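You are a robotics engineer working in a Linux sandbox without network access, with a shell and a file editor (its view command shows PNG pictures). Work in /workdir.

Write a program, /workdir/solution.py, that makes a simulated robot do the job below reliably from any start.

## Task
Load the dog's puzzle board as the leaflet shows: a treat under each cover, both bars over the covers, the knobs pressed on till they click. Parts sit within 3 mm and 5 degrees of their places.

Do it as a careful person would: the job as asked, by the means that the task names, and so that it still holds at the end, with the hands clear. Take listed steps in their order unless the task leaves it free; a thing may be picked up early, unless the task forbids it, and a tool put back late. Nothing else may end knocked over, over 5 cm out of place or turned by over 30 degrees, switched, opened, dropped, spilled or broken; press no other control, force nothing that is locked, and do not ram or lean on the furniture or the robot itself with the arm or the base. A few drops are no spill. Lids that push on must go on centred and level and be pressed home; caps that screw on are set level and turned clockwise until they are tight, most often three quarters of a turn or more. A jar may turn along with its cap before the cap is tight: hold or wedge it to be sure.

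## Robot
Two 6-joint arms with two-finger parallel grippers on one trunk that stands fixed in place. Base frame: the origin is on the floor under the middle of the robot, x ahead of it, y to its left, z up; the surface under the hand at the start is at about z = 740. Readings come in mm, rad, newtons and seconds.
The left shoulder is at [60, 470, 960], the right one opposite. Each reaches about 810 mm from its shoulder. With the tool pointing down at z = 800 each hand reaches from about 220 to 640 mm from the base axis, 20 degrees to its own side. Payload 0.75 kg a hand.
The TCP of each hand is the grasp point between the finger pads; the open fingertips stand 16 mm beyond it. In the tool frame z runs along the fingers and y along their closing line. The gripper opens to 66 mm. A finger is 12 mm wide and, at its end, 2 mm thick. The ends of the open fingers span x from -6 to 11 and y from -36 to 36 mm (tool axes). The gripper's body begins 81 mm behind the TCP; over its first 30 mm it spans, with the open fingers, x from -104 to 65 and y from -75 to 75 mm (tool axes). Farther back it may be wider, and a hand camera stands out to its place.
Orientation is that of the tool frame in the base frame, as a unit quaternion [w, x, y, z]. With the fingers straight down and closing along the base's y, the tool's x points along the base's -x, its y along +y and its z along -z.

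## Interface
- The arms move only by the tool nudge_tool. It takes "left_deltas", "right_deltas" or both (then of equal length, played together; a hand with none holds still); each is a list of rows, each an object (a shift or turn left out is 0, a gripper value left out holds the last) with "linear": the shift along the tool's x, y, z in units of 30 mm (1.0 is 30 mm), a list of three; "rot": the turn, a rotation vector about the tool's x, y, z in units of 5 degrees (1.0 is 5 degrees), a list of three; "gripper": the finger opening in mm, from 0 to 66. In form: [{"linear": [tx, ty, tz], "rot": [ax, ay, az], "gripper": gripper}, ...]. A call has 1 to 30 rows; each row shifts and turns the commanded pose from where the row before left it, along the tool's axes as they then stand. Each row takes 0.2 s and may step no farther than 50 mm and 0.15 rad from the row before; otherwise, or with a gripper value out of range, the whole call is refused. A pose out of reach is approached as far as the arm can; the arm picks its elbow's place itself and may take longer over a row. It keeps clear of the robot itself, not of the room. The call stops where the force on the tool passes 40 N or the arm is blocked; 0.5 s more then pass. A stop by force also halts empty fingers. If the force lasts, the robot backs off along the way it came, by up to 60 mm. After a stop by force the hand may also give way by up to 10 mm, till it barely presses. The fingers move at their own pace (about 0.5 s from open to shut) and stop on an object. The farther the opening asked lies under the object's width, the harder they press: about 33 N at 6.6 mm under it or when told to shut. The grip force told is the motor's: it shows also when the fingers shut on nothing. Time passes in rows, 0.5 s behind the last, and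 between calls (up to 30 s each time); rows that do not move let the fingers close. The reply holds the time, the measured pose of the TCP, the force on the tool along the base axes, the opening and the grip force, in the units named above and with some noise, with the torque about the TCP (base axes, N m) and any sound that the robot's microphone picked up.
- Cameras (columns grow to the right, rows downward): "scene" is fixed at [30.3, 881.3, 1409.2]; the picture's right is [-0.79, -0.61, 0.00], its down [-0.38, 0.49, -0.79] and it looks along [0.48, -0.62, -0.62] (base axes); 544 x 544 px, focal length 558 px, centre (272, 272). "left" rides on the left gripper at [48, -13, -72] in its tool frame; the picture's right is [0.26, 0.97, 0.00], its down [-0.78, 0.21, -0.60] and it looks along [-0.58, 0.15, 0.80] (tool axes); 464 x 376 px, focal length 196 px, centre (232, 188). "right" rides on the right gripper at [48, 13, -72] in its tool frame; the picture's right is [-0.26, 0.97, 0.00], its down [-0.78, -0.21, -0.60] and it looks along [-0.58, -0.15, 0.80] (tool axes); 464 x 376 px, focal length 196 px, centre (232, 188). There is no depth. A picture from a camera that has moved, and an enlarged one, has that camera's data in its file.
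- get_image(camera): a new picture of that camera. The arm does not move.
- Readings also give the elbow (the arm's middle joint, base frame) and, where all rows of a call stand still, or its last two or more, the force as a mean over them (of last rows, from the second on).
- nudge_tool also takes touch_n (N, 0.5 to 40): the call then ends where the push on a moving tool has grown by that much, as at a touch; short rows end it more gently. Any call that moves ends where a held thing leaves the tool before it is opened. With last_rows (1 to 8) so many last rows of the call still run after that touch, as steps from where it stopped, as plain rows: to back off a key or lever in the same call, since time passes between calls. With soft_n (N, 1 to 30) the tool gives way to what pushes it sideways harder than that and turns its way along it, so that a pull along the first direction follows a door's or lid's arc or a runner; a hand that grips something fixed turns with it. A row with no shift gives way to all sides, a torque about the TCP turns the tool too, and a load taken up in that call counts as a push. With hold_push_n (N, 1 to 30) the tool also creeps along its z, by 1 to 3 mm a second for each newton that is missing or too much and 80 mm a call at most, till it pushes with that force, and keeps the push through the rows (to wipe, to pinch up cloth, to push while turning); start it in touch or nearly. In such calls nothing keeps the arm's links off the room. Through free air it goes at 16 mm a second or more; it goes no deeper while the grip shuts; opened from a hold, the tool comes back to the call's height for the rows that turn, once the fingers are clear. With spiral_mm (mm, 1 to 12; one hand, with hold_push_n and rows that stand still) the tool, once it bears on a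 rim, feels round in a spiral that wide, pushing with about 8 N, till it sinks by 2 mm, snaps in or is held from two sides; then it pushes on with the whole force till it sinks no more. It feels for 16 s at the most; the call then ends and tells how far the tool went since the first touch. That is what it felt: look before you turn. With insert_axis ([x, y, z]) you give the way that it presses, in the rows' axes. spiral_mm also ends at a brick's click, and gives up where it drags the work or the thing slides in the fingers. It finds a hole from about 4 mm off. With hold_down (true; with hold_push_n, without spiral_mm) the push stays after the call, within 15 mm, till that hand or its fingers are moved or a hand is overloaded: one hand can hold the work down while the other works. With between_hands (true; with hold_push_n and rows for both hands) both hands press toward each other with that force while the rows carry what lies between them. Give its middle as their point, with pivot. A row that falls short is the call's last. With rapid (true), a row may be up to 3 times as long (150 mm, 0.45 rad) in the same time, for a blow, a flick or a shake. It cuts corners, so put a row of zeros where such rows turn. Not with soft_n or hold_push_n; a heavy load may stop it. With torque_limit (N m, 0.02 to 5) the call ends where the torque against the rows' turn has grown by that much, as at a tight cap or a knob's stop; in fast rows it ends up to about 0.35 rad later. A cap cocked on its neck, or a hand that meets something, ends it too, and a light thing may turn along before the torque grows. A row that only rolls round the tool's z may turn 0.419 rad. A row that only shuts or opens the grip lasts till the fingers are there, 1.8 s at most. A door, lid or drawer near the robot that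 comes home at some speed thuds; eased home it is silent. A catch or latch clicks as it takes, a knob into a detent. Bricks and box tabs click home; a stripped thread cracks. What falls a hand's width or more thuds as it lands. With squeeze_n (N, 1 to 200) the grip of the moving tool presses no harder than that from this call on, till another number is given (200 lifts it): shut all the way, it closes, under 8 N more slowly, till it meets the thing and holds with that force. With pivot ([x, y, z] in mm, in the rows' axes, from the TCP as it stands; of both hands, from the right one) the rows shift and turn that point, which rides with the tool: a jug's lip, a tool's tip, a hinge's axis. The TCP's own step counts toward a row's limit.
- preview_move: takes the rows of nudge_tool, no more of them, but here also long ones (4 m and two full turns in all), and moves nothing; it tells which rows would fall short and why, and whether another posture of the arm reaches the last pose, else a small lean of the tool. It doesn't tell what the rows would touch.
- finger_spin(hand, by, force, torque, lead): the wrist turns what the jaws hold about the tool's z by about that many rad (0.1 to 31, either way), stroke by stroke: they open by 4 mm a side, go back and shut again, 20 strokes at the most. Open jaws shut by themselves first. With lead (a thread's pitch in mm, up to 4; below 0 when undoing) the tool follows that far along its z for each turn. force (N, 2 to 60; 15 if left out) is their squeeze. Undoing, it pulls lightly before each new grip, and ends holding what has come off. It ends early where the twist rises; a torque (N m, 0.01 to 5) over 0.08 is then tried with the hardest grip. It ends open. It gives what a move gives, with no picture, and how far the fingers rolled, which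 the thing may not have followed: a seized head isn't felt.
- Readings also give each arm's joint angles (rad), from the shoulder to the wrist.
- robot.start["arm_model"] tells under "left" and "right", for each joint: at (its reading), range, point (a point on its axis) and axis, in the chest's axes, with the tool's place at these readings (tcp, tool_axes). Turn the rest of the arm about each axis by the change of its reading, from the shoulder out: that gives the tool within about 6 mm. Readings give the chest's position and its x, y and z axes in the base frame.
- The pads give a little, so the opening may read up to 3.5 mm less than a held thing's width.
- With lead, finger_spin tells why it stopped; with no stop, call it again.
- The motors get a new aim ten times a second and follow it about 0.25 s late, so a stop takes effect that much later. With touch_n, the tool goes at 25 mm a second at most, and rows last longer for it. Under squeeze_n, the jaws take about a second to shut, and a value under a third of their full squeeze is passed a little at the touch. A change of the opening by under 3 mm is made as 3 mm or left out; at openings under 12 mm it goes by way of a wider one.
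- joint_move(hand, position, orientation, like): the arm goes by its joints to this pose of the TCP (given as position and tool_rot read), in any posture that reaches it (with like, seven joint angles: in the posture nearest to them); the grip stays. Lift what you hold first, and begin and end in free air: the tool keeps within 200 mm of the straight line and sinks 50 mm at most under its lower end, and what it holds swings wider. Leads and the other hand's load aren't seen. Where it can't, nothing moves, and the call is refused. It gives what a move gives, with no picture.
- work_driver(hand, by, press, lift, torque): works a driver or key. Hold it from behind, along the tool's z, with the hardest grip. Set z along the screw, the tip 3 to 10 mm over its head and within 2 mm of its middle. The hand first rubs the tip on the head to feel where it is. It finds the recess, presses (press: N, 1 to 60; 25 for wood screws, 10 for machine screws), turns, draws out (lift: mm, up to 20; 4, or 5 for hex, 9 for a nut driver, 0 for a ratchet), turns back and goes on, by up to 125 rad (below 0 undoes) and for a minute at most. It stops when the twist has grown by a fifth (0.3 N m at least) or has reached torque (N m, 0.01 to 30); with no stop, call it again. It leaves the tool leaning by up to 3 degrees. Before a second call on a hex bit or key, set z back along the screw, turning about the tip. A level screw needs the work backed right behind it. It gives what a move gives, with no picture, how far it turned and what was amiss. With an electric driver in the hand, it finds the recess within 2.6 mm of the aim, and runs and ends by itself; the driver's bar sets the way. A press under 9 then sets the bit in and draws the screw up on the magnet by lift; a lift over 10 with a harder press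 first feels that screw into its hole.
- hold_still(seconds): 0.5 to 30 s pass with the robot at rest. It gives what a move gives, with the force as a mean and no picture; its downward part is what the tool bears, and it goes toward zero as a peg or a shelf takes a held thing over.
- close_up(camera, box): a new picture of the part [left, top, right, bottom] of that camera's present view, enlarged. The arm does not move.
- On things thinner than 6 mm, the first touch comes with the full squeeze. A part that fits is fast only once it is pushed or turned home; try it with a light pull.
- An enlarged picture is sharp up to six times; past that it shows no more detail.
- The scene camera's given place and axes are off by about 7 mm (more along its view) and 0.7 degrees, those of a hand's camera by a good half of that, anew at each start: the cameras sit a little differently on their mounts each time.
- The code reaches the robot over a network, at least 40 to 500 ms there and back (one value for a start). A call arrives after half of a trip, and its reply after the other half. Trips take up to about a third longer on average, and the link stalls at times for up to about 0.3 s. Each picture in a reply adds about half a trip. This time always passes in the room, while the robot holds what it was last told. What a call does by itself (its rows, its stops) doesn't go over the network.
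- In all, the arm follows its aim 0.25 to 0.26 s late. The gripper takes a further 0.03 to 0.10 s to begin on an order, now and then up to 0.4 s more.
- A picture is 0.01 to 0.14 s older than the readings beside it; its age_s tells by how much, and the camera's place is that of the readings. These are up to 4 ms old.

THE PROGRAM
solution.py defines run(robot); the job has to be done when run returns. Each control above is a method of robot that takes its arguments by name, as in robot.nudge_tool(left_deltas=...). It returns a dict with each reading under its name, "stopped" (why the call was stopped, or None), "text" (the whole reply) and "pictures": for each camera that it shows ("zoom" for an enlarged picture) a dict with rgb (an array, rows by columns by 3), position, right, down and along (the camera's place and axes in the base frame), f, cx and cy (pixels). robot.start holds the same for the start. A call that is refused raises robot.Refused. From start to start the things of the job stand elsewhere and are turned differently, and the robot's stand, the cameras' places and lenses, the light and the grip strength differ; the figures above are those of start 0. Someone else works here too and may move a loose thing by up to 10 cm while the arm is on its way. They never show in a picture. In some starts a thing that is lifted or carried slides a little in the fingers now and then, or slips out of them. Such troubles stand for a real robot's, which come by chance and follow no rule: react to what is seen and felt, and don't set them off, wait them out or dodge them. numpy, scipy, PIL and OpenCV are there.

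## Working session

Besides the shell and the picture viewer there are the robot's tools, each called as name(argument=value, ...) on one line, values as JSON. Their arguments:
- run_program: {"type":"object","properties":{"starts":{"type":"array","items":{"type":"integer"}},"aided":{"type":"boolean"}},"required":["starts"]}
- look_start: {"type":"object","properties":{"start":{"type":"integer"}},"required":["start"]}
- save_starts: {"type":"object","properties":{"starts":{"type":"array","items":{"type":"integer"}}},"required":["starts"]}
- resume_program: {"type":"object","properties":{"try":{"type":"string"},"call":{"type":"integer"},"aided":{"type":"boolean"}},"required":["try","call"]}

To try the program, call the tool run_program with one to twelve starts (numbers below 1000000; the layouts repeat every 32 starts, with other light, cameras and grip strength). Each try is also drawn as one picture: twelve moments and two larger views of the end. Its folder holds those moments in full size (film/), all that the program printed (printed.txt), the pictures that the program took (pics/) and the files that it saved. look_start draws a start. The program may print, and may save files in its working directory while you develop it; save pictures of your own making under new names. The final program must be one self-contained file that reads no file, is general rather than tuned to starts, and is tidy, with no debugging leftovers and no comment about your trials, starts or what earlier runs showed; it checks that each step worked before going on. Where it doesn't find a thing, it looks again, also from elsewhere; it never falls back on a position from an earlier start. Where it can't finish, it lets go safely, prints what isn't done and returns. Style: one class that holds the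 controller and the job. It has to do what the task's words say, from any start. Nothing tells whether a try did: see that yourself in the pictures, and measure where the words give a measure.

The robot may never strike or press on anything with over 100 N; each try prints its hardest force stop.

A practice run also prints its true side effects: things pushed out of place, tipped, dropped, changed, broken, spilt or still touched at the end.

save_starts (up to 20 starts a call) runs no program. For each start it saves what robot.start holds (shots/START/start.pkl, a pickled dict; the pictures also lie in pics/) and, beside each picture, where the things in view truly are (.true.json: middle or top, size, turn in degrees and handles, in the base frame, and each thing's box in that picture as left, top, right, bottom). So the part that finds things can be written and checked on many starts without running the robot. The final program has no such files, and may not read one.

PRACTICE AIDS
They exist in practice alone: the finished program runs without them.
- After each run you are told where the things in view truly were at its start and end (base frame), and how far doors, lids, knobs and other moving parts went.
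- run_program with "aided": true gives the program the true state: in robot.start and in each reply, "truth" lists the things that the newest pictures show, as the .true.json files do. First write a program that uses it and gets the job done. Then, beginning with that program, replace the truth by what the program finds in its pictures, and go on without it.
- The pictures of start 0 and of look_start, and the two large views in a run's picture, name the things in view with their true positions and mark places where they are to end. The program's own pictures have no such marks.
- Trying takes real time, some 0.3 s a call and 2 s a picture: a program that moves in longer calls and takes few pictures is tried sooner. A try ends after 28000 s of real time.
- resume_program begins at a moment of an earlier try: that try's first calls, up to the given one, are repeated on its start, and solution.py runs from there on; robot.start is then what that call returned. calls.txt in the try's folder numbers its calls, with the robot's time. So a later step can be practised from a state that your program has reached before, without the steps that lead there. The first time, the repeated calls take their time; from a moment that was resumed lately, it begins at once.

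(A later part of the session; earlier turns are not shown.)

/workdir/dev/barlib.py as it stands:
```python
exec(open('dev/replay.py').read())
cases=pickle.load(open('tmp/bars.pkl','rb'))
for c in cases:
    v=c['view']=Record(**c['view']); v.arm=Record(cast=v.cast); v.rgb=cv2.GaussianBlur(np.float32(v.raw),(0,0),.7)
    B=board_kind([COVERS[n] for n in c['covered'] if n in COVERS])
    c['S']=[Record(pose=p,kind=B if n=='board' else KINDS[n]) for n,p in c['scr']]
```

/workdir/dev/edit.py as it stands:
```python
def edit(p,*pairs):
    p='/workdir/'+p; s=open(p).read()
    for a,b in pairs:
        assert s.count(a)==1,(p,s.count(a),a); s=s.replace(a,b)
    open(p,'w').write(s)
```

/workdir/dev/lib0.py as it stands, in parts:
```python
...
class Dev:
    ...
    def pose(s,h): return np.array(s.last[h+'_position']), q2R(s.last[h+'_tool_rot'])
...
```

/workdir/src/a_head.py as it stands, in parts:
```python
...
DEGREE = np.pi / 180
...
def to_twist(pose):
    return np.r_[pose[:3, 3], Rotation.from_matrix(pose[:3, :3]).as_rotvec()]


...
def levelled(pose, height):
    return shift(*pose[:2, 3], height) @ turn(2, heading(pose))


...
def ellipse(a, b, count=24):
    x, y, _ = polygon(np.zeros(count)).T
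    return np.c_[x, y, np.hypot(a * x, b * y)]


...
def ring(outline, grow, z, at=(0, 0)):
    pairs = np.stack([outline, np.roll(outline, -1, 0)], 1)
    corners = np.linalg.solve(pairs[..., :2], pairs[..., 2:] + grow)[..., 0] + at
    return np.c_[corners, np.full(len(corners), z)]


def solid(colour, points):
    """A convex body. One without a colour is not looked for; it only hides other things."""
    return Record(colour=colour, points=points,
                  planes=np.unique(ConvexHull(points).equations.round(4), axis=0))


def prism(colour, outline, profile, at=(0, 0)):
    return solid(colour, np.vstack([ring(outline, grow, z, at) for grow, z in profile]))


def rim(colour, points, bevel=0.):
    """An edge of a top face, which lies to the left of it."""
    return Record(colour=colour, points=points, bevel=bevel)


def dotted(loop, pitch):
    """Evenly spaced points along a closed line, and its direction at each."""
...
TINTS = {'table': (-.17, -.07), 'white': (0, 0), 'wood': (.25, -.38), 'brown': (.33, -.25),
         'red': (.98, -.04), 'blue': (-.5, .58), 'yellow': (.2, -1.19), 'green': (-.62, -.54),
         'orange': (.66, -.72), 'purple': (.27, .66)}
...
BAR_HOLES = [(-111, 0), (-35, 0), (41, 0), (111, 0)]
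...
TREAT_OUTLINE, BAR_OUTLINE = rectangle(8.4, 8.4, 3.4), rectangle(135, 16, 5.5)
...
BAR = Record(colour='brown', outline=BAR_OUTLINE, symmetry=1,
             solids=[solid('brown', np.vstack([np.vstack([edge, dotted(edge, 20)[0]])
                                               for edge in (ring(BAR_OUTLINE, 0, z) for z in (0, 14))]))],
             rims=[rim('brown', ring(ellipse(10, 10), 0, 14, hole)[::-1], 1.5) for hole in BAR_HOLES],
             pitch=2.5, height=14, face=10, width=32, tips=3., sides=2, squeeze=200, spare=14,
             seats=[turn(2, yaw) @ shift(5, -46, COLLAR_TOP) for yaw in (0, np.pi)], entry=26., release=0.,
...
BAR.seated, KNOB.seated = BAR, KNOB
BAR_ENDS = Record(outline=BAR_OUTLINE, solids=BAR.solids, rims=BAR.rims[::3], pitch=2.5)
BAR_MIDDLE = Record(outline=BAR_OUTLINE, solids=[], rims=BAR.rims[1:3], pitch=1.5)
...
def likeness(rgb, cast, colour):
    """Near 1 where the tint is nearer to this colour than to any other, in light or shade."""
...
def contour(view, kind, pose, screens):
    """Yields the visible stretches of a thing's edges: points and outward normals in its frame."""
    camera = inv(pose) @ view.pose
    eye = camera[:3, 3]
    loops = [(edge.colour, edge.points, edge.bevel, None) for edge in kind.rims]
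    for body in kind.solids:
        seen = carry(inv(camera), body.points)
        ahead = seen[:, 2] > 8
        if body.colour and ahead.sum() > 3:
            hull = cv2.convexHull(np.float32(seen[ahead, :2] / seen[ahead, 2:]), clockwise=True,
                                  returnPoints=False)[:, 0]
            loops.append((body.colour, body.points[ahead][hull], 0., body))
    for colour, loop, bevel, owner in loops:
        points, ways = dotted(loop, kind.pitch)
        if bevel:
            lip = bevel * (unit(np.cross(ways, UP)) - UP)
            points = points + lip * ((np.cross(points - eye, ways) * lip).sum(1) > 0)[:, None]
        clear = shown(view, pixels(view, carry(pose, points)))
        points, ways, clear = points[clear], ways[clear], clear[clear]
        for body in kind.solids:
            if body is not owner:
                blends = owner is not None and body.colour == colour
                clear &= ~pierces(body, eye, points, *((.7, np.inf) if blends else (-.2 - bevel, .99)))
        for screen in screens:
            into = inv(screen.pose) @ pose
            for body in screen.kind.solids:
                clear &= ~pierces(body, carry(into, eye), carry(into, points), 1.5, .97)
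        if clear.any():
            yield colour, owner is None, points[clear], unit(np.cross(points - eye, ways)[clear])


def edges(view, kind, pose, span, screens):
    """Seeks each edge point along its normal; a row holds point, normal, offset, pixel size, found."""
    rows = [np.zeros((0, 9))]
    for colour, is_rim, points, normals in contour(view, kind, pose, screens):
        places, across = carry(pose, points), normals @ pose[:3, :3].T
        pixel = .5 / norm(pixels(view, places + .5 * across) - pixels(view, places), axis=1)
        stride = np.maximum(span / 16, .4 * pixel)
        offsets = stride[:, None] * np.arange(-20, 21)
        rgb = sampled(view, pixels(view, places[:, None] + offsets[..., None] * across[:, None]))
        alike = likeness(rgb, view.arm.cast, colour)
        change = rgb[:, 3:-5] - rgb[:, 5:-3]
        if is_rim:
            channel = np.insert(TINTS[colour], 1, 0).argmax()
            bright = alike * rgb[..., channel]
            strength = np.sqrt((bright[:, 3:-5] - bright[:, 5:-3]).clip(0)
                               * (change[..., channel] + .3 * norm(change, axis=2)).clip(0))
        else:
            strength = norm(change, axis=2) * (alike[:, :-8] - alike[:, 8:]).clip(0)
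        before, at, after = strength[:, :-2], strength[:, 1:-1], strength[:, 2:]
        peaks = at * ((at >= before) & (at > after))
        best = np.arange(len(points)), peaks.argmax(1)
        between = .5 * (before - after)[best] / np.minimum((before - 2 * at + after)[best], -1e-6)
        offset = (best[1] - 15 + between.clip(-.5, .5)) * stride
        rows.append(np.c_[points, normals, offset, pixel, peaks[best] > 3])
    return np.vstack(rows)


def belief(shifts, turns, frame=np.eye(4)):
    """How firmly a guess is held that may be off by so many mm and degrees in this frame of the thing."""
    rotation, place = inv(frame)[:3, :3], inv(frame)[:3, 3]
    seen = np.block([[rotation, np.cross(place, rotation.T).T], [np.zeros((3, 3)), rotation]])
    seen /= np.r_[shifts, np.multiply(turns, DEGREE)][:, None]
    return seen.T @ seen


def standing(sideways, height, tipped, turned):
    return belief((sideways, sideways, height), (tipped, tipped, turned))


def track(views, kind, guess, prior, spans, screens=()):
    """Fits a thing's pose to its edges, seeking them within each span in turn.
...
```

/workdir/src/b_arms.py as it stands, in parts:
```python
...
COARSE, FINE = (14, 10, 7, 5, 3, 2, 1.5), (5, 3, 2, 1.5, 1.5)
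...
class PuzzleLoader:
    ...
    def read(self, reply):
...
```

View /workdir/tmp/a.png

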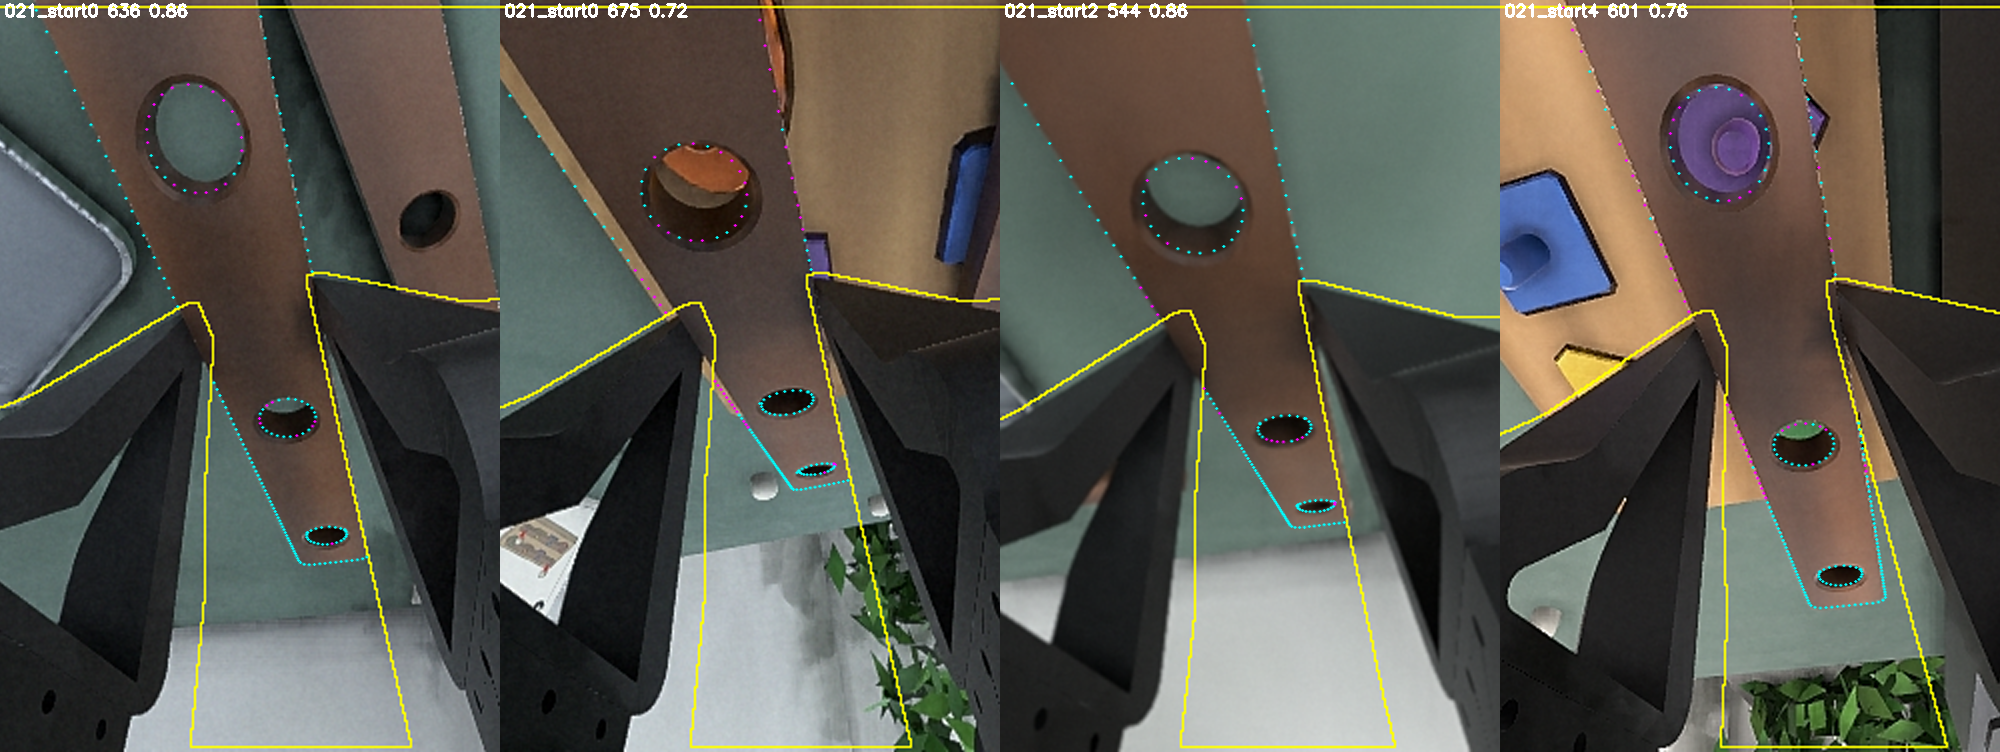

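```bash
cd /workdir && python3 - <<'E'
exec(open('dev/edit.py').read())
edit('src/a_head.py',
('''def rim(colour, points, bevel=0.):
    """An edge of a top face, which lies to the left of it."""
    return Record(colour=colour, points=points, bevel=bevel)
''','''def rim(colour, points, bevel=0., by_tint=0.):
    """An edge of a top face, which lies to the left of it. It shows by its shade, and so much by its tint."""
    return Record(colour=colour, points=points, bevel=bevel, by_tint=by_tint)
'''),
('''    loops = [(edge.colour, edge.points, edge.bevel, None) for edge in kind.rims]
''','''    loops = [(edge, None) for edge in kind.rims]
'''),
('''            loops.append((body.colour, body.points[ahead][hull], 0., body))
    for colour, loop, bevel, owner in loops:
        points, ways = dotted(loop, kind.pitch)
''','''            loops.append((rim(body.colour, body.points[ahead][hull], by_tint=1.), body))
    for edge, owner in loops:
        points, ways = dotted(edge.points, kind.pitch)
        bevel = edge.bevel
'''),
('body.colour == colour','body.colour == edge.colour'),
('yield colour, owner is None,','yield edge, owner is None,'),
('for colour, is_rim, points, normals in','for edge, is_rim, points, normals in'),
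('''        alike = likeness(rgb, view.arm.cast, colour)
        change = rgb[:, 3:-5] - rgb[:, 5:-3]
        if is_rim:
            channel = np.insert(TINTS[colour], 1, 0).argmax()
            bright = alike * rgb[..., channel]
            strength = np.sqrt((bright[:, 3:-5] - bright[:, 5:-3]).clip(0)
                               * (change[..., channel] + .3 * norm(change, axis=2)).clip(0))
        else:
            strength = norm(change, axis=2) * (alike[:, :-8] - alike[:, 8:]).clip(0)
''','''        alike = likeness(rgb, view.arm.cast, edge.colour)
        change = rgb[:, 3:-5] - rgb[:, 5:-3]
        strength = edge.by_tint * norm(change, axis=2) * (alike[:, :-8] - alike[:, 8:]).clip(0)
        if is_rim:
            channel = np.insert(TINTS[edge.colour], 1, 0).argmax()
            bright = alike * rgb[..., channel]
            strength += np.sqrt((bright[:, 3:-5] - bright[:, 5:-3]).clip(0)
                                * (change[..., channel] + .3 * norm(change, axis=2)).clip(0))
'''))
E
cat > dev/h3.py <<'E'
exec(open('dev/barlib.py').read())
def K(grow,z,t=1,ht=1,hr=10,hb=1.5,bev=0):
    return Record(outline=BAR_OUTLINE,pitch=2.5,solids=[prism(None,BAR_OUTLINE,[(grow,0),(grow,z)])],
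       rims=[rim('brown',ring(BAR_OUTLINE,grow,z),bev,t)]+[rim('brown', ring(ellipse(hr,hr), 0, 14, h)[::-1], hb,ht) for h in BAR_HOLES])
def test(name,kind):
    out={}
    for c in cases[::int(sys.argv[1])]:
        v=c['view']; g=c['pose']
        if c['mode'] in('table','drag'): g=levelled(g,c['table']); pr=standing(10,2,1,10)
        elif c['mode']=='hand':
            if c['run'][:3]=='016': continue
            pr=belief((1,.3,.7),(1,1.5,2)); g=c['guess']
        else: pr=standing(5,4,6,8); g=c['guess']
        f=max((track([v],kind,g,pr,sp,c['S']) for sp in (FINE,COARSE)),key=lambda f:f.score)
        out.setdefault(c['mode'],[]).append([f.score,f.pose[2,3]-g[2,3],norm(to_twist(inv(g)@f.pose)[3:5])/DEGREE,to_twist(inv(g)@f.pose)[0]])
    print(f'{name:22}',' | '.join(f'{m} {np.percentile(np.array(o)[:,0],[5,50])} x {np.std(o,0)[3]:.1f} z {np.mean(o,0)[1]:.1f}±{np.std(o,0)[1]:.1f} t {np.mean(o,0)[2]:.1f}' for m,o in sorted(out.items())),flush=True)
if __name__=='__main__':
  for a in eval(sys.argv[2]): test(str(a),K(*a) if a else BAR)
E
(python3 dev/h3.py 2 "[0,(0,14,1,1),(0,13.5,1,1),(0,13.5,.5,.5)]" & python3 dev/h3.py 2 "[(0,13.5,1,0),(0,13.5,.5,.5,9.7,1.3),(0,13.5,.5,.5,10.3,1.5),(0,13.5,.3,.3)]"; wait)
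```

```text
(0, 13.5, 1, 0)        drag [0.9  0.94] x 1.2 z 0.8±1.1 t 0.3 | hand [0.84 0.91] x 0.4 z 0.2±0.4 t 0.4 | seat [0.81 0.86] x 1.8 z 0.7±1.1 t 1.4 | table [0.93 0.97] x 1.2 z 0.6±0.5 t 0.5
0                      drag [0.74 0.91] x 0.7 z 0.0±1.5 t 0.6 | hand [0.79 0.91] x 0.4 z -0.1±0.3 t 0.5 | seat [0.69 0.8 ] x 1.7 z 0.7±1.3 t 3.2 | table [0.94 0.96] x 1.0 z -0.2±0.5 t 0.3
(0, 13.5, 0.5, 0.5, 9.7, 1.3) drag [0.9  0.95] x 1.2 z 0.7±1.1 t 0.3 | hand [0.84 0.92] x 0.5 z 0.2±0.3 t 0.4 | seat [0.81 0.84] x 1.8 z 0.5±0.9 t 1.4 | table [0.93 0.98] x 1.4 z 0.6±0.6 t 0.5
(0, 14, 1, 1)          drag [0.89 0.92] x 1.2 z 0.6±1.0 t 0.3 | hand [0.83 0.91] x 0.2 z 0.0±0.4 t 0.4 | seat [0.82 0.87] x 1.7 z 0.1±1.2 t 1.4 | table [0.94 0.97] x 1.2 z 0.2±0.6 t 0.4
(0, 13.5, 1, 1)        drag [0.91 0.95] x 1.2 z 0.8±1.1 t 0.2 | hand [0.84 0.93] x 0.4 z 0.2±0.3 t 0.4 | seat [0.8  0.86] x 1.7 z 0.4±1.2 t 1.5 | table [0.94 0.98] x 1.3 z 0.6±0.6 t 0.4
(0, 13.5, 0.5, 0.5, 10.3, 1.5) drag [0.9  0.93] x 1.2 z 0.8±1.0 t 0.3 | hand [0.84 0.92] x 0.2 z 0.2±0.3 t 0.4 | seat [0.84 0.86] x 1.5 z 0.5±1.0 t 1.5 | table [0.93 0.98] x 1.3 z 0.6±0.6 t 0.4
(0, 13.5, 0.5, 0.5)    drag [0.91 0.95] x 1.2 z 0.8±1.1 t 0.3 | hand [0.83 0.92] x 0.2 z 0.3±0.3 t 0.4 | seat [0.81 0.85] x 1.7 z 0.6±1.0 t 1.6 | table [0.94 0.98] x 1.3 z 0.6±0.6 t 0.5
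(0, 13.5, 0.3, 0.3)    drag [0.9  0.94] x 1.2 z 0.8±1.1 t 0.3 | hand [0.84 0.93] x 0.3 z 0.3±0.3 t 0.4 | seat [0.8  0.83] x 1.7 z 0.6±1.0 t 1.6 | table [0.93 0.97] x 1.3 z 0.7±0.6 t 0.5
```

```bash
cd /workdir && python3 - <<'E'
exec(open('dev/edit.py').read())
edit('src/a_head.py',
('''             solids=[solid('brown', np.vstack([np.vstack([edge, dotted(edge, 20)[0]])
                                               for edge in (ring(BAR_OUTLINE, 0, z) for z in (0, 14))]))],
             rims=[rim('brown', ring(ellipse(10, 10), 0, 14, hole)[::-1], 1.5) for hole in BAR_HOLES],
''','''             solids=[prism(None, BAR_OUTLINE, [(0, 0), (0, 14)])],
             rims=[rim('brown', ring(ellipse(10, 10), 0, 14, hole)[::-1], 1.5, 1.) for hole in BAR_HOLES]
             + [rim('brown', ring(BAR_OUTLINE, 0, 14), 0., 1.)],
'''),
('rims=BAR.rims[::3]','rims=BAR.rims[:1] + BAR.rims[3:]'))
E
sed -n '/^\[621\] APPROACH/,/^\[655\] SETBACK/p' runs/021_start2/log.txt | grep -E "trim|SETBACK" | cut -c1-150 | head -24; echo; sed -n '/^\[551\] APPROACH/,/^\[581\]/p' runs/021_start1/log.txt | grep -E "trim|SETBACK|glide" | cut -c1-150 | head -16; echo; sed -n '/^DRAG board/,/APPROACH treat/p' runs/021_start0/log.txt | grep -vE "trim|grip" | cut -c1-170
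```

```text
      [627] trim [ 1.3  0.9 -6.4  0.3 -0.7  0.1] -> [-3.7 -1.1 -6.1  0.1  1.2 -0.5] F [ 2.0 -0.0  2.0]
      [628] trim [-3.7 -1.1 -6.3  0.1  1.2 -0.5] -> [ 1.4  0.5  2.2 -0.2 -0.3  0.6] F [-2.0 -0.0  2.0]
      [629] trim [ 1.4  0.5 -4.0 -0.2 -0.3  0.6] -> [-0.8 -0.2 -3.5  0.3  0.5 -0.3] F [-1.0 -1.0  3.0]
      [630] trim [-0.8 -0.2 -3.5  0.3  0.5 -0.3] -> [-1.2  0.0 -3.3 -0.1  0.7  0.3] F [-7.0 -0.0  5.0]
      [631] trim [-1.2  0.0 -3.3 -0.1  0.7  0.3] -> [-1.4  0.3 -3.0  0.6  0.7 -0.3] F [-3.0  0.0  8.0]
[632] SETBACK the fingers were held up at the bar
      [638] trim [ 2.4  2.2  0.0 -0.0  0.1 -0.1] -> [ 1.9 -0.6  1.5 -0.1  0.0 -0.1] F [-9.0 -0.0  2.0]
      [639] trim [  1.9  -0.6 -11.0  -0.1   0.0  -0.1] -> [-1.9 -0.2 -3.0  0.1 -0.1  0.0] F [-9.0 -1.0  3.0]
      [640] trim [-1.9 -0.2 -3.0  0.1 -0.1  0.0] -> [-2.0  0.0 -2.8  0.2  0.0  0.1] F [-3.0 -0.0  2.0]
      [641] trim [-2.0  0.0 -2.8  0.2  0.0  0.1] -> [-0.4 -0.7 -2.5  0.4 -0.7 -0.6] F [-8.0 -0.0  4.0]
      [642] trim [-0.4 -0.7 -2.5  0.4 -0.7 -0.6] -> [-1.4 -0.3 -2.0 -0.5  0.1  0.6] F [ 4.0  0.0 11.0]
[643] SETBACK the fingers were held up at the bar
      [649] trim [ 0.9 -0.9 -7.2 -0.4 -0.4 -0.1] -> [-3.1 -0.5 -4.6  0.1  1.1 -0.3] F [0.0 1.0 0.0]
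      [650] trim [-3.1 -0.5 -5.9  0.1  1.1 -0.3] -> [ 1.4  0.4  2.3 -0.1 -0.3  0.1] F [-2.0  1.0  1.0]
      [651] trim [ 1.4  0.4 -3.6 -0.1 -0.3  0.1] -> [-0.7  0.6 -2.3  0.1  0.5  0.0] F [-2.0  0.0  4.0]
      [652] trim [-0.7  0.6 -2.3  0.1  0.5  0.0] -> [-1.3  0.3 -2.5  0.1  0.7  0.0] F [-3.0 -1.0  5.0]
      [653] trim [-1.3  0.3 -2.5  0.1  0.7  0.0] -> [-0.9 -0.1 -2.4 -0.2  0.4 -0.4] F [-5.0  0.0  5.0]
      [654] trim [-0.9 -0.1 -2.4 -0.2  0.4 -0.4] -> [-0.9 -0.0 -2.4 -0.5  0.4  0.1] F [-3.0 -0.0  8.0]
[655] SETBACK the fingers were held up at the bar

      [552] glide right to [ 365.6 -138.7  820.3] miss [ 1.2 -2.7 -0.5] q [ 0.8  0.5  1.6  0.0  1.0 -0.0]
      [555] glide right to [ 367.0 -138.6  774.4] miss [-0.2  0.2  0.9] q [ 0.8  0.6  1.6  0.0  0.9 -0.0]
      [557] trim [ 0.9  1.5 -4.9 -0.2 -1.0 -0.2] -> [ 0.6  0.0  0.5  0.2 -0.2 -0.3] F [ 0.0 -1.0  2.0]
      [558] trim [ 0.6  0.0 -6.2  0.2 -0.2 -0.3] -> [ 0.5 -0.4 -0.9  0.2  0.0  0.2] F [0.0 0.0 2.0]
      [559] trim [ 0.5 -0.4 -7.1  0.2  0.0  0.2] -> [-0.3 -0.9 -4.6  0.0  0.2  0.1] F [-3.0 -3.0 12.0]
      [560] glide right to [ 367.7 -136.6  800.0] miss [ 0.0 -0.5  0.9] q [ 0.8  0.6  1.6  0.0  0.9 -0.0]
[560] SETBACK the fingers were held up at the bar
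      [561] glide right to [ 518.0 -159.6  820.1] miss [-0.1  1.7  1.0] q [ 0.6  0.8  1.1  0.1  1.1 -0.0]
      [564] glide right to [ 516.8 -158.9  775.1] miss [2.4 0.8 0.5] q [ 0.6  0.9  1.2  0.1  1.0 -0.0]
      [566] trim [ 2.9  1.7 -3.5  0.3  0.0  0.1] -> [ 1.5  0.5  3.5 -0.2  0.3  0.1] F [-3.0 -2.0  2.0]
      [567] trim [ 1.5  0.5  3.5 -0.2  0.3  0.1] -> [-0.8  1.6  1.8 -0.5  0.5  0.1] F [ 2.0  1.0 -3.0]
      [568] trim [-0.8  1.6 -5.6 -0.5  0.5  0.1] -> [ 0.7 -1.3 -2.9 -0.3  0.8 -0.3] F [-1.0 -0.0  0.0]
      [569] trim [ 0.7 -1.3 -8.5 -0.3  0.8 -0.3] -> [-0.5 -0.8 -2.0 -0.7  0.8  0.0] F [-3.0 -2.0  4.0]
      [570] trim [-0.5 -0.8 -2.0 -0.7  0.8  0.0] -> [-0.6 -0.6 -1.8 -0.7  0.8  0.1] F [-4.0 -2.0  6.0]
      [571] trim [-0.6 -0.6 -1.8 -0.7  0.8  0.1] -> [-0.6  0.5 -1.0 -0.4  0.8 -0.2] F [-1.0  0.0  4.0]
      [572] glide right to [ 465.5 -172.5  758.0] miss [-2.8 -0.1 -5.1] q [ 0.6  0.7  1.5  0.1  0.8 -0.0]

DRAG board [468.4 145.7 740.6] -33 229 (array([-27.5, -46.5]), array([-34.6,  20.0,   0.0]))
[62] APPROACH board left at [468.4 145.7 740.6] -33 tilt 0 lean 0 gap 0 t 152.4
      [63] glide left to [420.1 121.4 852.1] miss [0.2 0.4 1.5] q [-0.8  0.6  1.3  0.0  1.2  0.0]
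   [65] refit board True score 0.87 share 0.64 n2 moved [ 0.0 -0.1 -0.3 -0.0  0.0  0.1] z -0.3
      [66] glide left to [420.1 121.2 806.9] miss [1.2 0.9 0.1] q [-0.8  0.7  1.4  0.0  1.1  0.0]
   [67] refit board True score 0.81 share 0.40 n2 moved [ 0.2  0.2 -0.5 -0.0 -0.0 -0.1] z -0.5
   arrived [ 0.8  0.1 -0.8 -0.4  0.5 -0.2]
      [72] glide left to [370.1 150.3 777.6] miss [-11.0   4.9 -11.9] q [-0.8  0.6  1.7  0.0  0.8 -0.0]
      [74] glide left to [380.8 145.2 860.1] miss [-1.2  0.5 -2.3] q [-0.8  0.5  1.6  0.0  1.0 -0.0]
      [75] glide left to [423.1 179.2 982.0] miss [-1.1 -1.8 -3.5] q [-0.7  0.4  1.2  0.0  1.6  0.5]
   [77] refit board True score 0.97 share 1.76 n1 moved [13.6  0.5  1.0 -0.1 -0.0 -3.5] z 0.5
DRAG board [445.6 158.7 741.1] -36 226 (array([-27.5, -46.4]), array([-10.0,   0.0,   0.0]))
[77] APPROACH board left at [445.6 158.7 741.1] -36 tilt 0 lean 0 gap 0 t 208.8
      [78] glide left to [396.1 137.4 852.7] miss [ 0.1 -0.1  2.1] q [-0.8  0.5  1.5  0.0  1.1  0.0]
   [80] refit board True score 0.84 share 0.62 n2 moved [ 0.2  0.0 -0.2 -0.0 -0.0  0.1] z -0.2
      [81] glide left to [396.3 137.2 806.9] miss [-0.1  0.2  0.5] q [-0.8  0.6  1.5  0.0  1.0  0.0]
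   [82] refit board True score 0.88 share 0.43 n1 moved [-0.1 -0.3 -0.5 -0.0 -0.0 -0.0] z -0.5
   arrived [ 0.5 -0.5  0.4  0.0  0.7  0.1]
      [86] glide left to [368.1 137.0 777.6] miss [-10.0   0.1  -5.1] q [-0.8  0.6  1.6  0.0  0.9 -0.0]
      [88] glide left to [378.3 136.6 853.4] miss [-0.6  0.5 -0.4] q [-0.8  0.5  1.6  0.0  1.0 -0.0]
      [89] glide left to [414.2 152.0 981.6] miss [-0.0  0.1  1.1] q [-0.7  0.5  1.1  0.0  1.6 -0.1]
   [91] refit board True score 0.98 share 1.72 n1 moved [ 1.9  2.8  0.5  0.1 -0.0 -1.0] z 0.0
DRAG board [438.8 159.6 740.6] -37 222 (array([ 48.5, -46.3]), array([-86.9,  23.3,   0.0]))
[91] APPROACH board left at [438.8 159.6 740.6] -37 tilt 0 lean 0 gap 0 t 230.6
      [92] glide left to [449.6  93.4 852.1] miss [0.4 0.1 1.7] q [-0.8  0.8  1.1  0.0  1.3  0.0]
   [94] refit board True score 0.85 share 0.66 n2 moved [ 0.3 -0.4 -0.1 -0.0 -0.0  0.0] z -0.1
      [95] glide left to [449.7  93.0 807.1] miss [0.7 1.3 1.2] q [-0.8  0.8  1.1  0.0  1.2  0.0]
   [96] refit board True score 0.87 share 0.43 n2 moved [-0.1 -0.2 -0.4 -0.0  0.0  0.0] z -0.4
   arrived [ 1.4 -0.8  1.2  0.0  0.6  0.0]
      [100] glide left to [345.2 120.8 777.8] miss [-15.0   3.6 -13.3] q [-0.9  0.6  1.6  0.0  0.9 -0.1]
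      [102] glide left to [360.3 116.7 861.8] miss [-0.8  0.7 -0.2] q [-0.9  0.5  1.6  0.0  1.0 -0.1]
      [103] glide left to [332.5 184.5 982.0] miss [-1.7  0.5 -1.5] q [-0.8  0.2  1.6  0.0  1.4  0.1]
   [105] refit board False score 0.13 share 0.25 n2 moved [10.7  9.9 -0.3 -0.1  0.0 -4.7] z -0.6
DRAG board [385.2 174.7 741.0] -47 207 (array([108.5,  46.4]), array([-17.3,  10.0,   0.0]))
[105] APPROACH board left at [385.2 174.7 741.0] -47 tilt 0 lean 0 gap 0 t 255.2
      [106] glide left to [493.0 126.8 852.8] miss [-0.4 -1.0  4.4] q [-0.7  0.8  1.0  0.0  1.3  0.0]
   [108] refit board True score 0.92 share 0.44 n1 moved [ 0.6 -0.4 -0.2  0.0  0.1  0.0] z -0.2
      [109] glide left to [493.3 126.0 806.8] miss [1.1 0.7 2.0] q [-0.7  0.9  1.0  0.0  1.2  0.0]
   [110] refit board True score 0.88 share 0.29 n2 moved [ 0.0  0.1 -0.4 -0.0  0.1 -0.1] z -0.4
   arrived [-0.9  0.1 -1.0 -0.3  0.2 -0.0]
      [114] glide left to [460.4 144.9 777.6] miss [-7.2  4.5 -9.0] q [-0.7  0.8  1.3  0.0  1.0  0.0]
      [116] glide left to [467.4 140.6 856.9] miss [-0.3  0.3 -1.6] q [-0.7  0.7  1.2  0.0  1.2  0.0]
      [117] glide left to [345.3 168.3 981.2] miss [ 0.1 -0.7 -1.0] q [-0.8  0.3  1.5  0.0  1.5 -0.4]
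   [119] refit board True score 0.98 share 1.78 n1 moved [ 7.6  3.2  0.8  0.1 -0.1  0.6] z 0.4
DRAG board [375.6 180.5 741.0] -47 209 (array([108.5,  46.4]), array([-2.6,  9.7,  0.0]))
[119] APPROACH board left at [375.6 180.5 741.0] -47 tilt 0 lean 0 gap 0 t 278.6
      [120] glide left to [483.8 133.6 852.7] miss [-0.1 -1.0  3.5] q [-0.7  0.8  1.1  0.0  1.3  0.0]
   [122] refit board True score 0.90 share 0.44 n1 moved [ 0.2 -0.6 -0.3  0.0  0.1  0.1] z -0.3
      [123] glide left to [483.7 133.2 806.7] miss [0.1 0.4 2.0] q [-0.7  0.8  1.1  0.0  1.2  0.0]
   [124] refit board True score 0.92 share 0.30 n1 moved [ 0.3  0.1 -0.2 -0.0  0.0 -0.1] z -0.2
   arrived [ 1.0  0.0  0.6 -0.3  0.7 -0.4]
      [128] glide left to [476.6 159.9 777.9] miss [-1.1  9.2 -5.5] q [-0.7  0.8  1.3  0.0  1.0  0.1]
      [130] glide left to [477.7 150.6 853.3] miss [-0.0  1.0 -1.7] q [-0.7  0.7  1.2  0.0  1.2  0.1]
      [131] glide left to [359.6 150.5 979.4] miss [-0.5 -1.5 -1.3] q [-0.8  0.3  1.4  0.0  1.5 -1.1]
   [133] refit board True score 0.98 share 1.90 n1 moved [ 2.1 -2.9  0.2  0.1 -0.1  1.8] z -0.0
DRAG board [372.3 186.0 740.6] -45 213 (array([-43.5,  46.5]), array([ 0.0, 10.0,  0.0]))
[133] APPROACH board left at [372.3 186.0 740.6] -45 tilt 0 lean 0 gap 0 t 301.1
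      [134] glide left to [374.2 249.7 852.1] miss [-1.3 -0.1  1.1] q [-0.6  0.3  1.9  0.0  0.9  0.0]
   [136] refit board True score 0.92 share 0.75 n1 moved [-0.0  0.2 -0.3  0.1  0.0  0.1] z -0.3
      [137] glide left to [374.2 249.7 806.9] miss [-0.3  0.7  1.0] q [-0.6  0.4  1.9  0.0  0.8  0.0]
   [138] refit board True score 0.93 share 0.48 n1 moved [-0.2 -0.3 -0.0 -0.1  0.0 -0.1] z -0.0
   arrived [ 0.4  0.1 -0.4  0.1  0.8 -0.1]
      [142] glide left to [374.1 277.8 778.1] miss [-0.9 10.0 -3.1] q [-0.6  0.4  2.0  0.0  0.7  0.1]
      [144] glide left to [375.2 267.5 851.3] miss [-0.7  0.8 -0.9] q [-0.6  0.3  2.0  0.0  0.9  0.1]
      [145] glide left to [350.2 175.9 981.4] miss [ 1.3 -0.2 -0.2] q [-0.8  0.3  1.5  0.0  1.5 -0.6]
   [147] refit board True score 0.98 share 1.80 n1 moved [ 2.1 -2.0 -0.1  0.2 -0.1 -0.1] z -0.1
DRAG board [372.1 193.3 740.5] -45 221 (array([105.7,  46.1]), array([-145.0, -251.1,    0.0]))
[147] APPROACH board left at [372.1 193.3 740.5] -45 tilt 0 lean 15 gap 0 t 323.4
      [148] glide left to [479.3 151.1 853.9] miss [ 0.5 -0.5  2.2] q [-0.7  0.6  1.5  0.0  0.8  0.0]
   [150] refit board True score 0.93 share 0.48 n1 moved [ 0.6 -0.3 -0.1  0.0  0.0  0.0] z -0.1
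      [151] glide left to [479.7 150.5 808.5] miss [0.3 0.4 1.5] q [-0.7  0.6  1.5  0.0  0.7  0.0]
   [152] refit board True score 0.94 share 0.32 n1 moved [-0.0  0.0 -0.4 -0.1  0.1 -0.1] z -0.4
   arrived [ 2.1 -0.6  1.8  0.4  0.8 -0.4]
      [158] glide left to [ 325.6 -116.4  779.0] miss [-25.7 -11.5  -6.1] q [-1.2  1.2  0.5  0.2  1.2 -0.5]
[159] SETBACK the left arm cannot reach there
DRAG board [227.4 -58.5 740.2] -45 51 None
[159] APPROACH treat right at [ 517.6 -244.0  744.4] 26 tilt 0 lean 0 gap 39 t 350.8
```

```bash
cd /workdir && for s in 0 1 2 4; do echo == $s; sed -n '/APPROACH.*cover/,/APPROACH bar/p' runs/021_start$s/log.txt | grep -E "SETBACK|RESULT|FIT|SLID|SETDOWN|PUSH|letgo|FOUND" | cut -c1-150 | sed 's/ cover//' ; done
```

```text
== 0
[366] SETBACK the pentagon is not where it was
   FOUND pentagon (array([369.3, 354.3, 738.0]), 23, 0)
   FOUND oval (array([346.6, 434.2, 738.8]), 74, 0)
[390] FIT pentagon left [-46.0  46.0  30.0] lean 0
   letgo pentagon [-0.9 -0.0  0.5  0.0  0.5 -0.2]
   RESULT pentagon [-0.3 -0.7  0.1  0.5 -1.8 -0.2] 1.00
[423] FIT round left [-106.0  -46.0   30.0] lean 10
   letgo round [-0.4  0.9  1.0 -0.3  0.2  0.4]
   RESULT round [-0.4  0.5  0.6  2.2 -2.2 -1.3] 1.00
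[450] FIT triangle left [ 46.0 -46.0  30.0] lean 10
   letgo triangle [-0.2 -0.2  1.1  0.7  0.2  0.2]
   RESULT triangle [ 0.3 -0.3  0.3 -1.3 -0.8 -0.2] 1.00
[479] FIT oval left [30.0 46.0 30.0] lean 11
   [481] gauge SLID oval 0.76 [ 1.5 -0.2 -0.1  0.0  0.8 -1.3] 0.84 [ 1.8 -0.0 -2.9  0.0  1.1 -5.7]
   [488] PUSH 8 moved [-0.5  0.4 -7.8] clicked None
   letgo oval [-0.8  0.5  1.4 -0.8  0.9 -0.3]
   RESULT oval [ 0.4 -0.8  1.1 -5.3  0.5 -2.2] 0.99
[497] SETBACK the oval does not sit right
[511] FIT oval right [30.0 46.0 30.0] lean 8
   [513] gauge SLID oval 0.87 [-1.8  0.5  0.6 -0.3 -1.4  1.1] 0.96 [-3.7  0.0  4.9  0.2  3.6 -0.7]
   letgo oval [-0.9  0.1  0.7  0.1  0.9 -0.2]
   RESULT oval [ 0.1 -0.6  1.3 -2.8 -0.6 -1.7] 0.95
[541] FIT hexagon left [106.0  46.0  30.0] lean 19
   [550] PUSH 8 moved [-0.1  1.1 -6.5] clicked None
   letgo hexagon [ 0.2  0.1  0.8 -0.0  0.9  0.6]
   RESULT hexagon [ 0.3 -0.1 -0.4  2.2 -1.9 -0.1] 1.00
[576] SETDOWN square
   FOUND square (array([427.7, 247.0, 739.8]), 27, 0)
[604] FIT square left [-30.0 -46.0  30.0] lean 1
   [608] gauge SLID square 0.82 [-1.4  0.7 -0.4 -0.5 -1.1  0.3] 1.00 [  3.2   0.1  -1.9  -0.1 -14.1   1.3]
   [615] PUSH 8 moved [-0.1  2.1 -2.6] clicked None
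   letgo square [-0.5  0.7  0.5 -1.3 -0.1  0.1]
   RESULT square [-0.3  0.4 -0.1 -2.8 -0.9 -0.0] 1.00
== 1
[292] FIT pentagon left [-46.0  46.0  30.0] lean 2
   [304] PUSH 8 moved [-0.7  0.6 -7.5] clicked None
   [305] gauge SLID pentagon 0.80 [-0.2 -0.3 -0.5  0.2 -0.0  0.0] 1.00 [ 0.0 -0.5 -1.6  0.6  1.0  0.4]
   letgo pentagon [-0.2 -1.3  2.2  0.5 -0.5 -0.6]
   RESULT pentagon [-0.3 -0.8  0.6 -3.3 -0.5 -0.4] 0.99
[324] FIT oval left [30.0 46.0 30.0] lean 1
   [334] PUSH 8 moved [ 1.1 -0.5 -2.4] clicked None
   letgo oval [ 1.8  0.8  0.7 -0.1  0.4 -0.4]
   RESULT oval [ 1.6 -0.6  5.1 -3.5 -4.4 -6.9] 0.89
[343] SETBACK the oval does not sit right
[355] FIT oval left [30.0 46.0 30.0] lean 1
   [359] gauge SLID oval 0.65 [-1.0 -0.4  0.2  0.2 -0.3 -0.2] 0.75 [-3.0 -0.4  3.5  0.4  5.0 -0.2]
   [367] PUSH 8 moved [ 3.1 -2.2 -7.5] clicked None
   [368] gauge SLID oval 0.43 [ 1.1  0.6 -0.2 -0.4  0.9  0.3] 0.79 [-0.2 -0.4 -7.1  0.9 15.8 -2.1]
   letgo oval [-5.6  1.2  5.5  3.5 16.0  2.5]
   RESULT oval [-0.0 -1.0  1.7 -3.8 -2.1 -1.0] 0.98
[388] FIT round left [-106.0  -46.0   30.0] lean 5
   [399] PUSH 8 moved [-0.4  1.0 -8.2] clicked None
   [400] gauge SLID round 0.61 [ 0.0 -0.0 -0.3 -0.0  0.0  0.1] 0.85 [ 0.2 -0.5 -3.8  0.5  1.2  1.5]
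   letgo round [-0.9  0.8  1.4  0.9  2.1 -0.9]
   RESULT round [-0.1 -0.0  0.1 -0.7 -2.8  2.5] 1.00
[419] FIT triangle left [ 46.0 -46.0  30.0] lean 10
   letgo triangle [ 0.3  0.5  1.1 -0.3  0.0  0.3]
   RESULT triangle [-0.2  0.4  1.6 -0.6  1.0 -0.4] 0.99
[453] FIT hexagon left [106.0  46.0  30.0] lean 10
   [470] PUSH 8 moved [-0.9  0.1 -7.4] clicked None
   [471] gauge SLID hexagon 0.85 [ 0.3 -0.3 -0.1  0.3 -0.0 -0.8] 0.95 [ 1.7 -0.3 -0.9  0.5 -3.4 -0.3]
   letgo hexagon [-0.3  0.5  0.1  3.2 -0.8  0.2]
   RESULT hexagon [ 0.2  0.1 -0.4  1.6 -0.4  0.5] 0.99
[492] FIT square left [-30.0 -46.0  30.0] lean 35
   [494] gauge SLID square 0.76 [-0.1 -0.2  1.4  0.1 -0.3 -0.1] 0.92 [-0.3  0.4  3.1 -0.4 -1.9 -0.0]
   letgo square [ 1.6  1.9 -2.4  0.4 -0.5  0.1]
   RESULT square [-0.5 -0.2 -0.2 -0.1  0.7  0.9] 1.00
== 2
[314] FIT round left [-106.0  -46.0   30.0] lean 2
   [327] PUSH 8 moved [ 0.6  0.1 -6.1] clicked None
   [328] gauge SLID round 0.71 [ 1.0 -0.5 -0.3  0.2  0.6 -0.1] 0.99 [ 1.6 -0.5 -6.0  0.5 -1.8  1.0]
[329] SETBACK the round did not go in
[329] FIT round left [-106.0  -46.0   30.0] lean 3
   letgo round [ 2.0 -0.5  2.4  0.2 -0.2  0.3]
   RESULT round [ 0.3 -0.1  0.2 -1.8 -0.5  1.7] 1.00
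[365] FIT pentagon left [-46.0  46.0  30.0] lean 1
   letgo pentagon [ 0.2 -0.3  1.2  0.6  0.2  0.0]
   RESULT pentagon [ 0.8 -0.9  0.5 -0.9 -3.6  0.1] 0.98
[394] FIT square left [-30.0 -46.0  30.0] lean 4
   letgo square [ 0.7 -0.1  1.0 -0.4 -0.4  0.0]
   RESULT square [-0.6 -0.1 -0.4 -0.6 -1.0  0.1] 1.00
[422] FIT hexagon left [106.0  46.0  30.0] lean 15
   letgo hexagon [-0.3 -0.2  0.3  0.6  0.5 -0.1]
   RESULT hexagon [-0.0 -0.4 -0.6 -0.8 -0.8 -0.5] 0.98
[451] FIT oval left [30.0 46.0 30.0] lean 14
   [466] PUSH 8 moved [-0.9  1.3 -6.0] clicked None
   letgo oval [-0.7  0.5  2.8 -0.4  0.2  2.6]
   RESULT oval [-0.7 -0.1  1.4 -1.5 -2.1  1.1] 0.94
[489] SETDOWN triangle
   FOUND triangle (array([383.0, 223.7, 741.3]), 1, 0)
[515] FIT triangle left [ 46.0 -46.0  30.0] lean 16
   [517] gauge SLID triangle 0.76 [ 1.9  0.1 -1.7  0.2  1.5 -1.2] 1.00 [ 3.4 -0.4 -5.2  0.6 -2.4 -0.9]
   [524] PUSH 8 moved [-1.0  1.8 -9.2] clicked None
   letgo triangle [ 0.3  0.2  0.2 -0.3  0.7 -0.1]
   RESULT triangle [-0.2 -1.1  1.3  0.1 -0.1 -0.1] 0.97
== 4
[242] FIT hexagon left [106.0  46.0  30.0] lean 1
   letgo hexagon [ 0.1 -0.4  1.0  0.1  0.3 -0.1]
   RESULT hexagon [ 0.2 -0.5 -0.3  0.8 -1.7 -0.1] 0.98
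[271] FIT triangle left [ 46.0 -46.0  30.0] lean 5
   [282] PUSH 8 moved [ 0.1 -0.3 -7.4] clicked None
   letgo triangle [ 0.7 -0.9  0.8 -0.1 -0.3 -0.4]
   RESULT triangle [ 0.2 -0.4  0.8  0.6 -0.9 -0.7] 1.00
[303] FIT pentagon left [-46.0  46.0  30.0] lean 9
   [315] PUSH 8 moved [-1.3  0.4 -8.3] clicked None
   [316] gauge SLID pentagon 0.79 [ 0.0 -0.3 -0.4  0.1  0.1 -0.4] 0.88 [  1.7   0.2  -8.6  -0.1 -15.2   0.2]
[317] SETBACK the pentagon did not go in
[317] FIT pentagon left [-46.0  46.0  30.0] lean 6
   [319] gauge SLID pentagon 0.56 [ 0.9 -0.5  0.7  0.1  0.4  0.6] 1.00 [ 0.5 -0.3  7.8  0.0 11.3 -0.3]
   letgo pentagon [-0.8 -1.7  1.8 -0.1 -0.8 -0.1]
   RESULT pentagon [-0.3 -0.7  0.8 -3.5  1.0 -0.3] 0.98
[349] FIT square left [-30.0 -46.0  30.0] lean 6
   letgo square [ 1.6  1.0  0.2  0.2 -0.4  0.1]
   RESULT square [-0.3 -0.4  0.2 -0.0  1.5  0.3] 1.00
[381] FIT round left [-106.0  -46.0   30.0] lean 19
   [393] PUSH 8 moved [-0.1  1.2 -4.9] clicked None
   [394] gauge SLID round 0.44 [-0.8 -0.4 -0.6  0.3 -0.5 -0.2] 0.81 [-6.8  0.2 -1.3 -0.1  7.0  0.3]
[395] SETBACK the round did not go in
[395] FIT round left [-106.0  -46.0   30.0] lean 27
   [409] PUSH 8 moved [-0.3  0.2 -5.4] clicked None
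   [410] gauge SLID round 0.52 [ 0.4  0.2  0.2 -0.1  0.2  0.1] 0.87 [  7.9  -0.2  -1.6   0.1 -10.0   1.0]
   letgo round [ -0.3   1.7  -0.1   6.6 -10.3  -1.0]
   RESULT round [-0.6 -0.2  0.6  1.9  1.4  3.8] 1.00
[433] SETDOWN oval
   FOUND oval (array([478.2, 501.8, 739.4]), 41, 0)
[460] FIT oval left [30.0 46.0 30.0] lean 0
   [464] gauge SLID oval 0.70 [ 0.2 -0.4 -0.4  0.2 -0.0  0.5] 0.78 [ 1.3 -0.3 -1.2  0.4 -3.2  0.3]
   [473] PUSH 8 moved [-0.3  2.8 -6.6] clicked None
   [474] gauge SLID oval 0.62 [-0.3 -0.0 -0.5 -0.0 -0.1  0.4] 0.79 [ 1.0 -0.2 -3.9  0.2 -3.2  0.1]
[475] SETBACK the oval did not go in
[475] FIT oval left [30.0 46.0 30.0] lean 6
   [486] PUSH 8 moved [-1.1 -0.9 -5.0] clicked None
   letgo oval [2.0 0.2 0.4 1.8 0.3 0.7]
   RESULT oval [-0.4 -0.1  1.4  5.2 -2.3 -0.4] 0.96
[495] SETBACK the oval does not sit right
[507] FIT oval left [30.0 46.0 30.0] lean 6
   [517] PUSH 8 moved [-0.9  0.2 -5.5] clicked None
   [518] gauge SLID oval 0.61 [ 0.7 -0.5 -0.5  0.2  0.4 -0.5] 0.76 [ 3.5 -0.5 -2.4  0.4 -7.2 -2.8]
[519] SETBACK the oval did not go in
[519] FIT oval left [30.0 46.0 30.0] lean 13
   [521] gauge SLID oval 0.75 [-1.8 -0.0  0.2  0.1 -0.8  0.2] 0.87 [-2.6 -0.0  2.2  0.0 -0.1  1.3]
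   [529] PUSH 8 moved [-0.6 -0.4 -5.1] clicked None
   [530] gauge SLID oval 0.52 [ 2.0 -0.0 -0.1 -0.0  1.1 -0.1] 0.92 [ 2.0 -0.2 -7.4  0.4  7.9 -2.3]
[531] SETBACK the oval did not go in
[531] FIT oval left [30.0 46.0 30.0] lean 5
   [533] gauge SLID oval 0.79 [-1.6  0.3  0.1 -0.1 -0.6  0.5] 0.90 [-1.5  0.1  4.3 -0.0 -5.3  1.2]
   [544] PUSH 8 moved [-0.5  0.9 -6.9] clicked None
   [545] gauge SLID oval 0.41 [ 2.7  0.5 -0.0 -0.3  1.1  0.6] 0.89 [ 3.2 -0.4 -9.1  0.6  8.5 -2.0]
[546] SETBACK the oval did not go in
[546] SETDOWN oval
   FOUND oval (array([486.5, 453.4, 738.8]), 17, 0)
[571] FIT oval left [30.0 46.0 30.0] lean 0
   letgo oval [-2.1  0.1  0.3 -0.6  0.6  0.4]
   RESULT oval [-1.0  0.9  1.1  2.1 -0.8  1.9] 0.94
```

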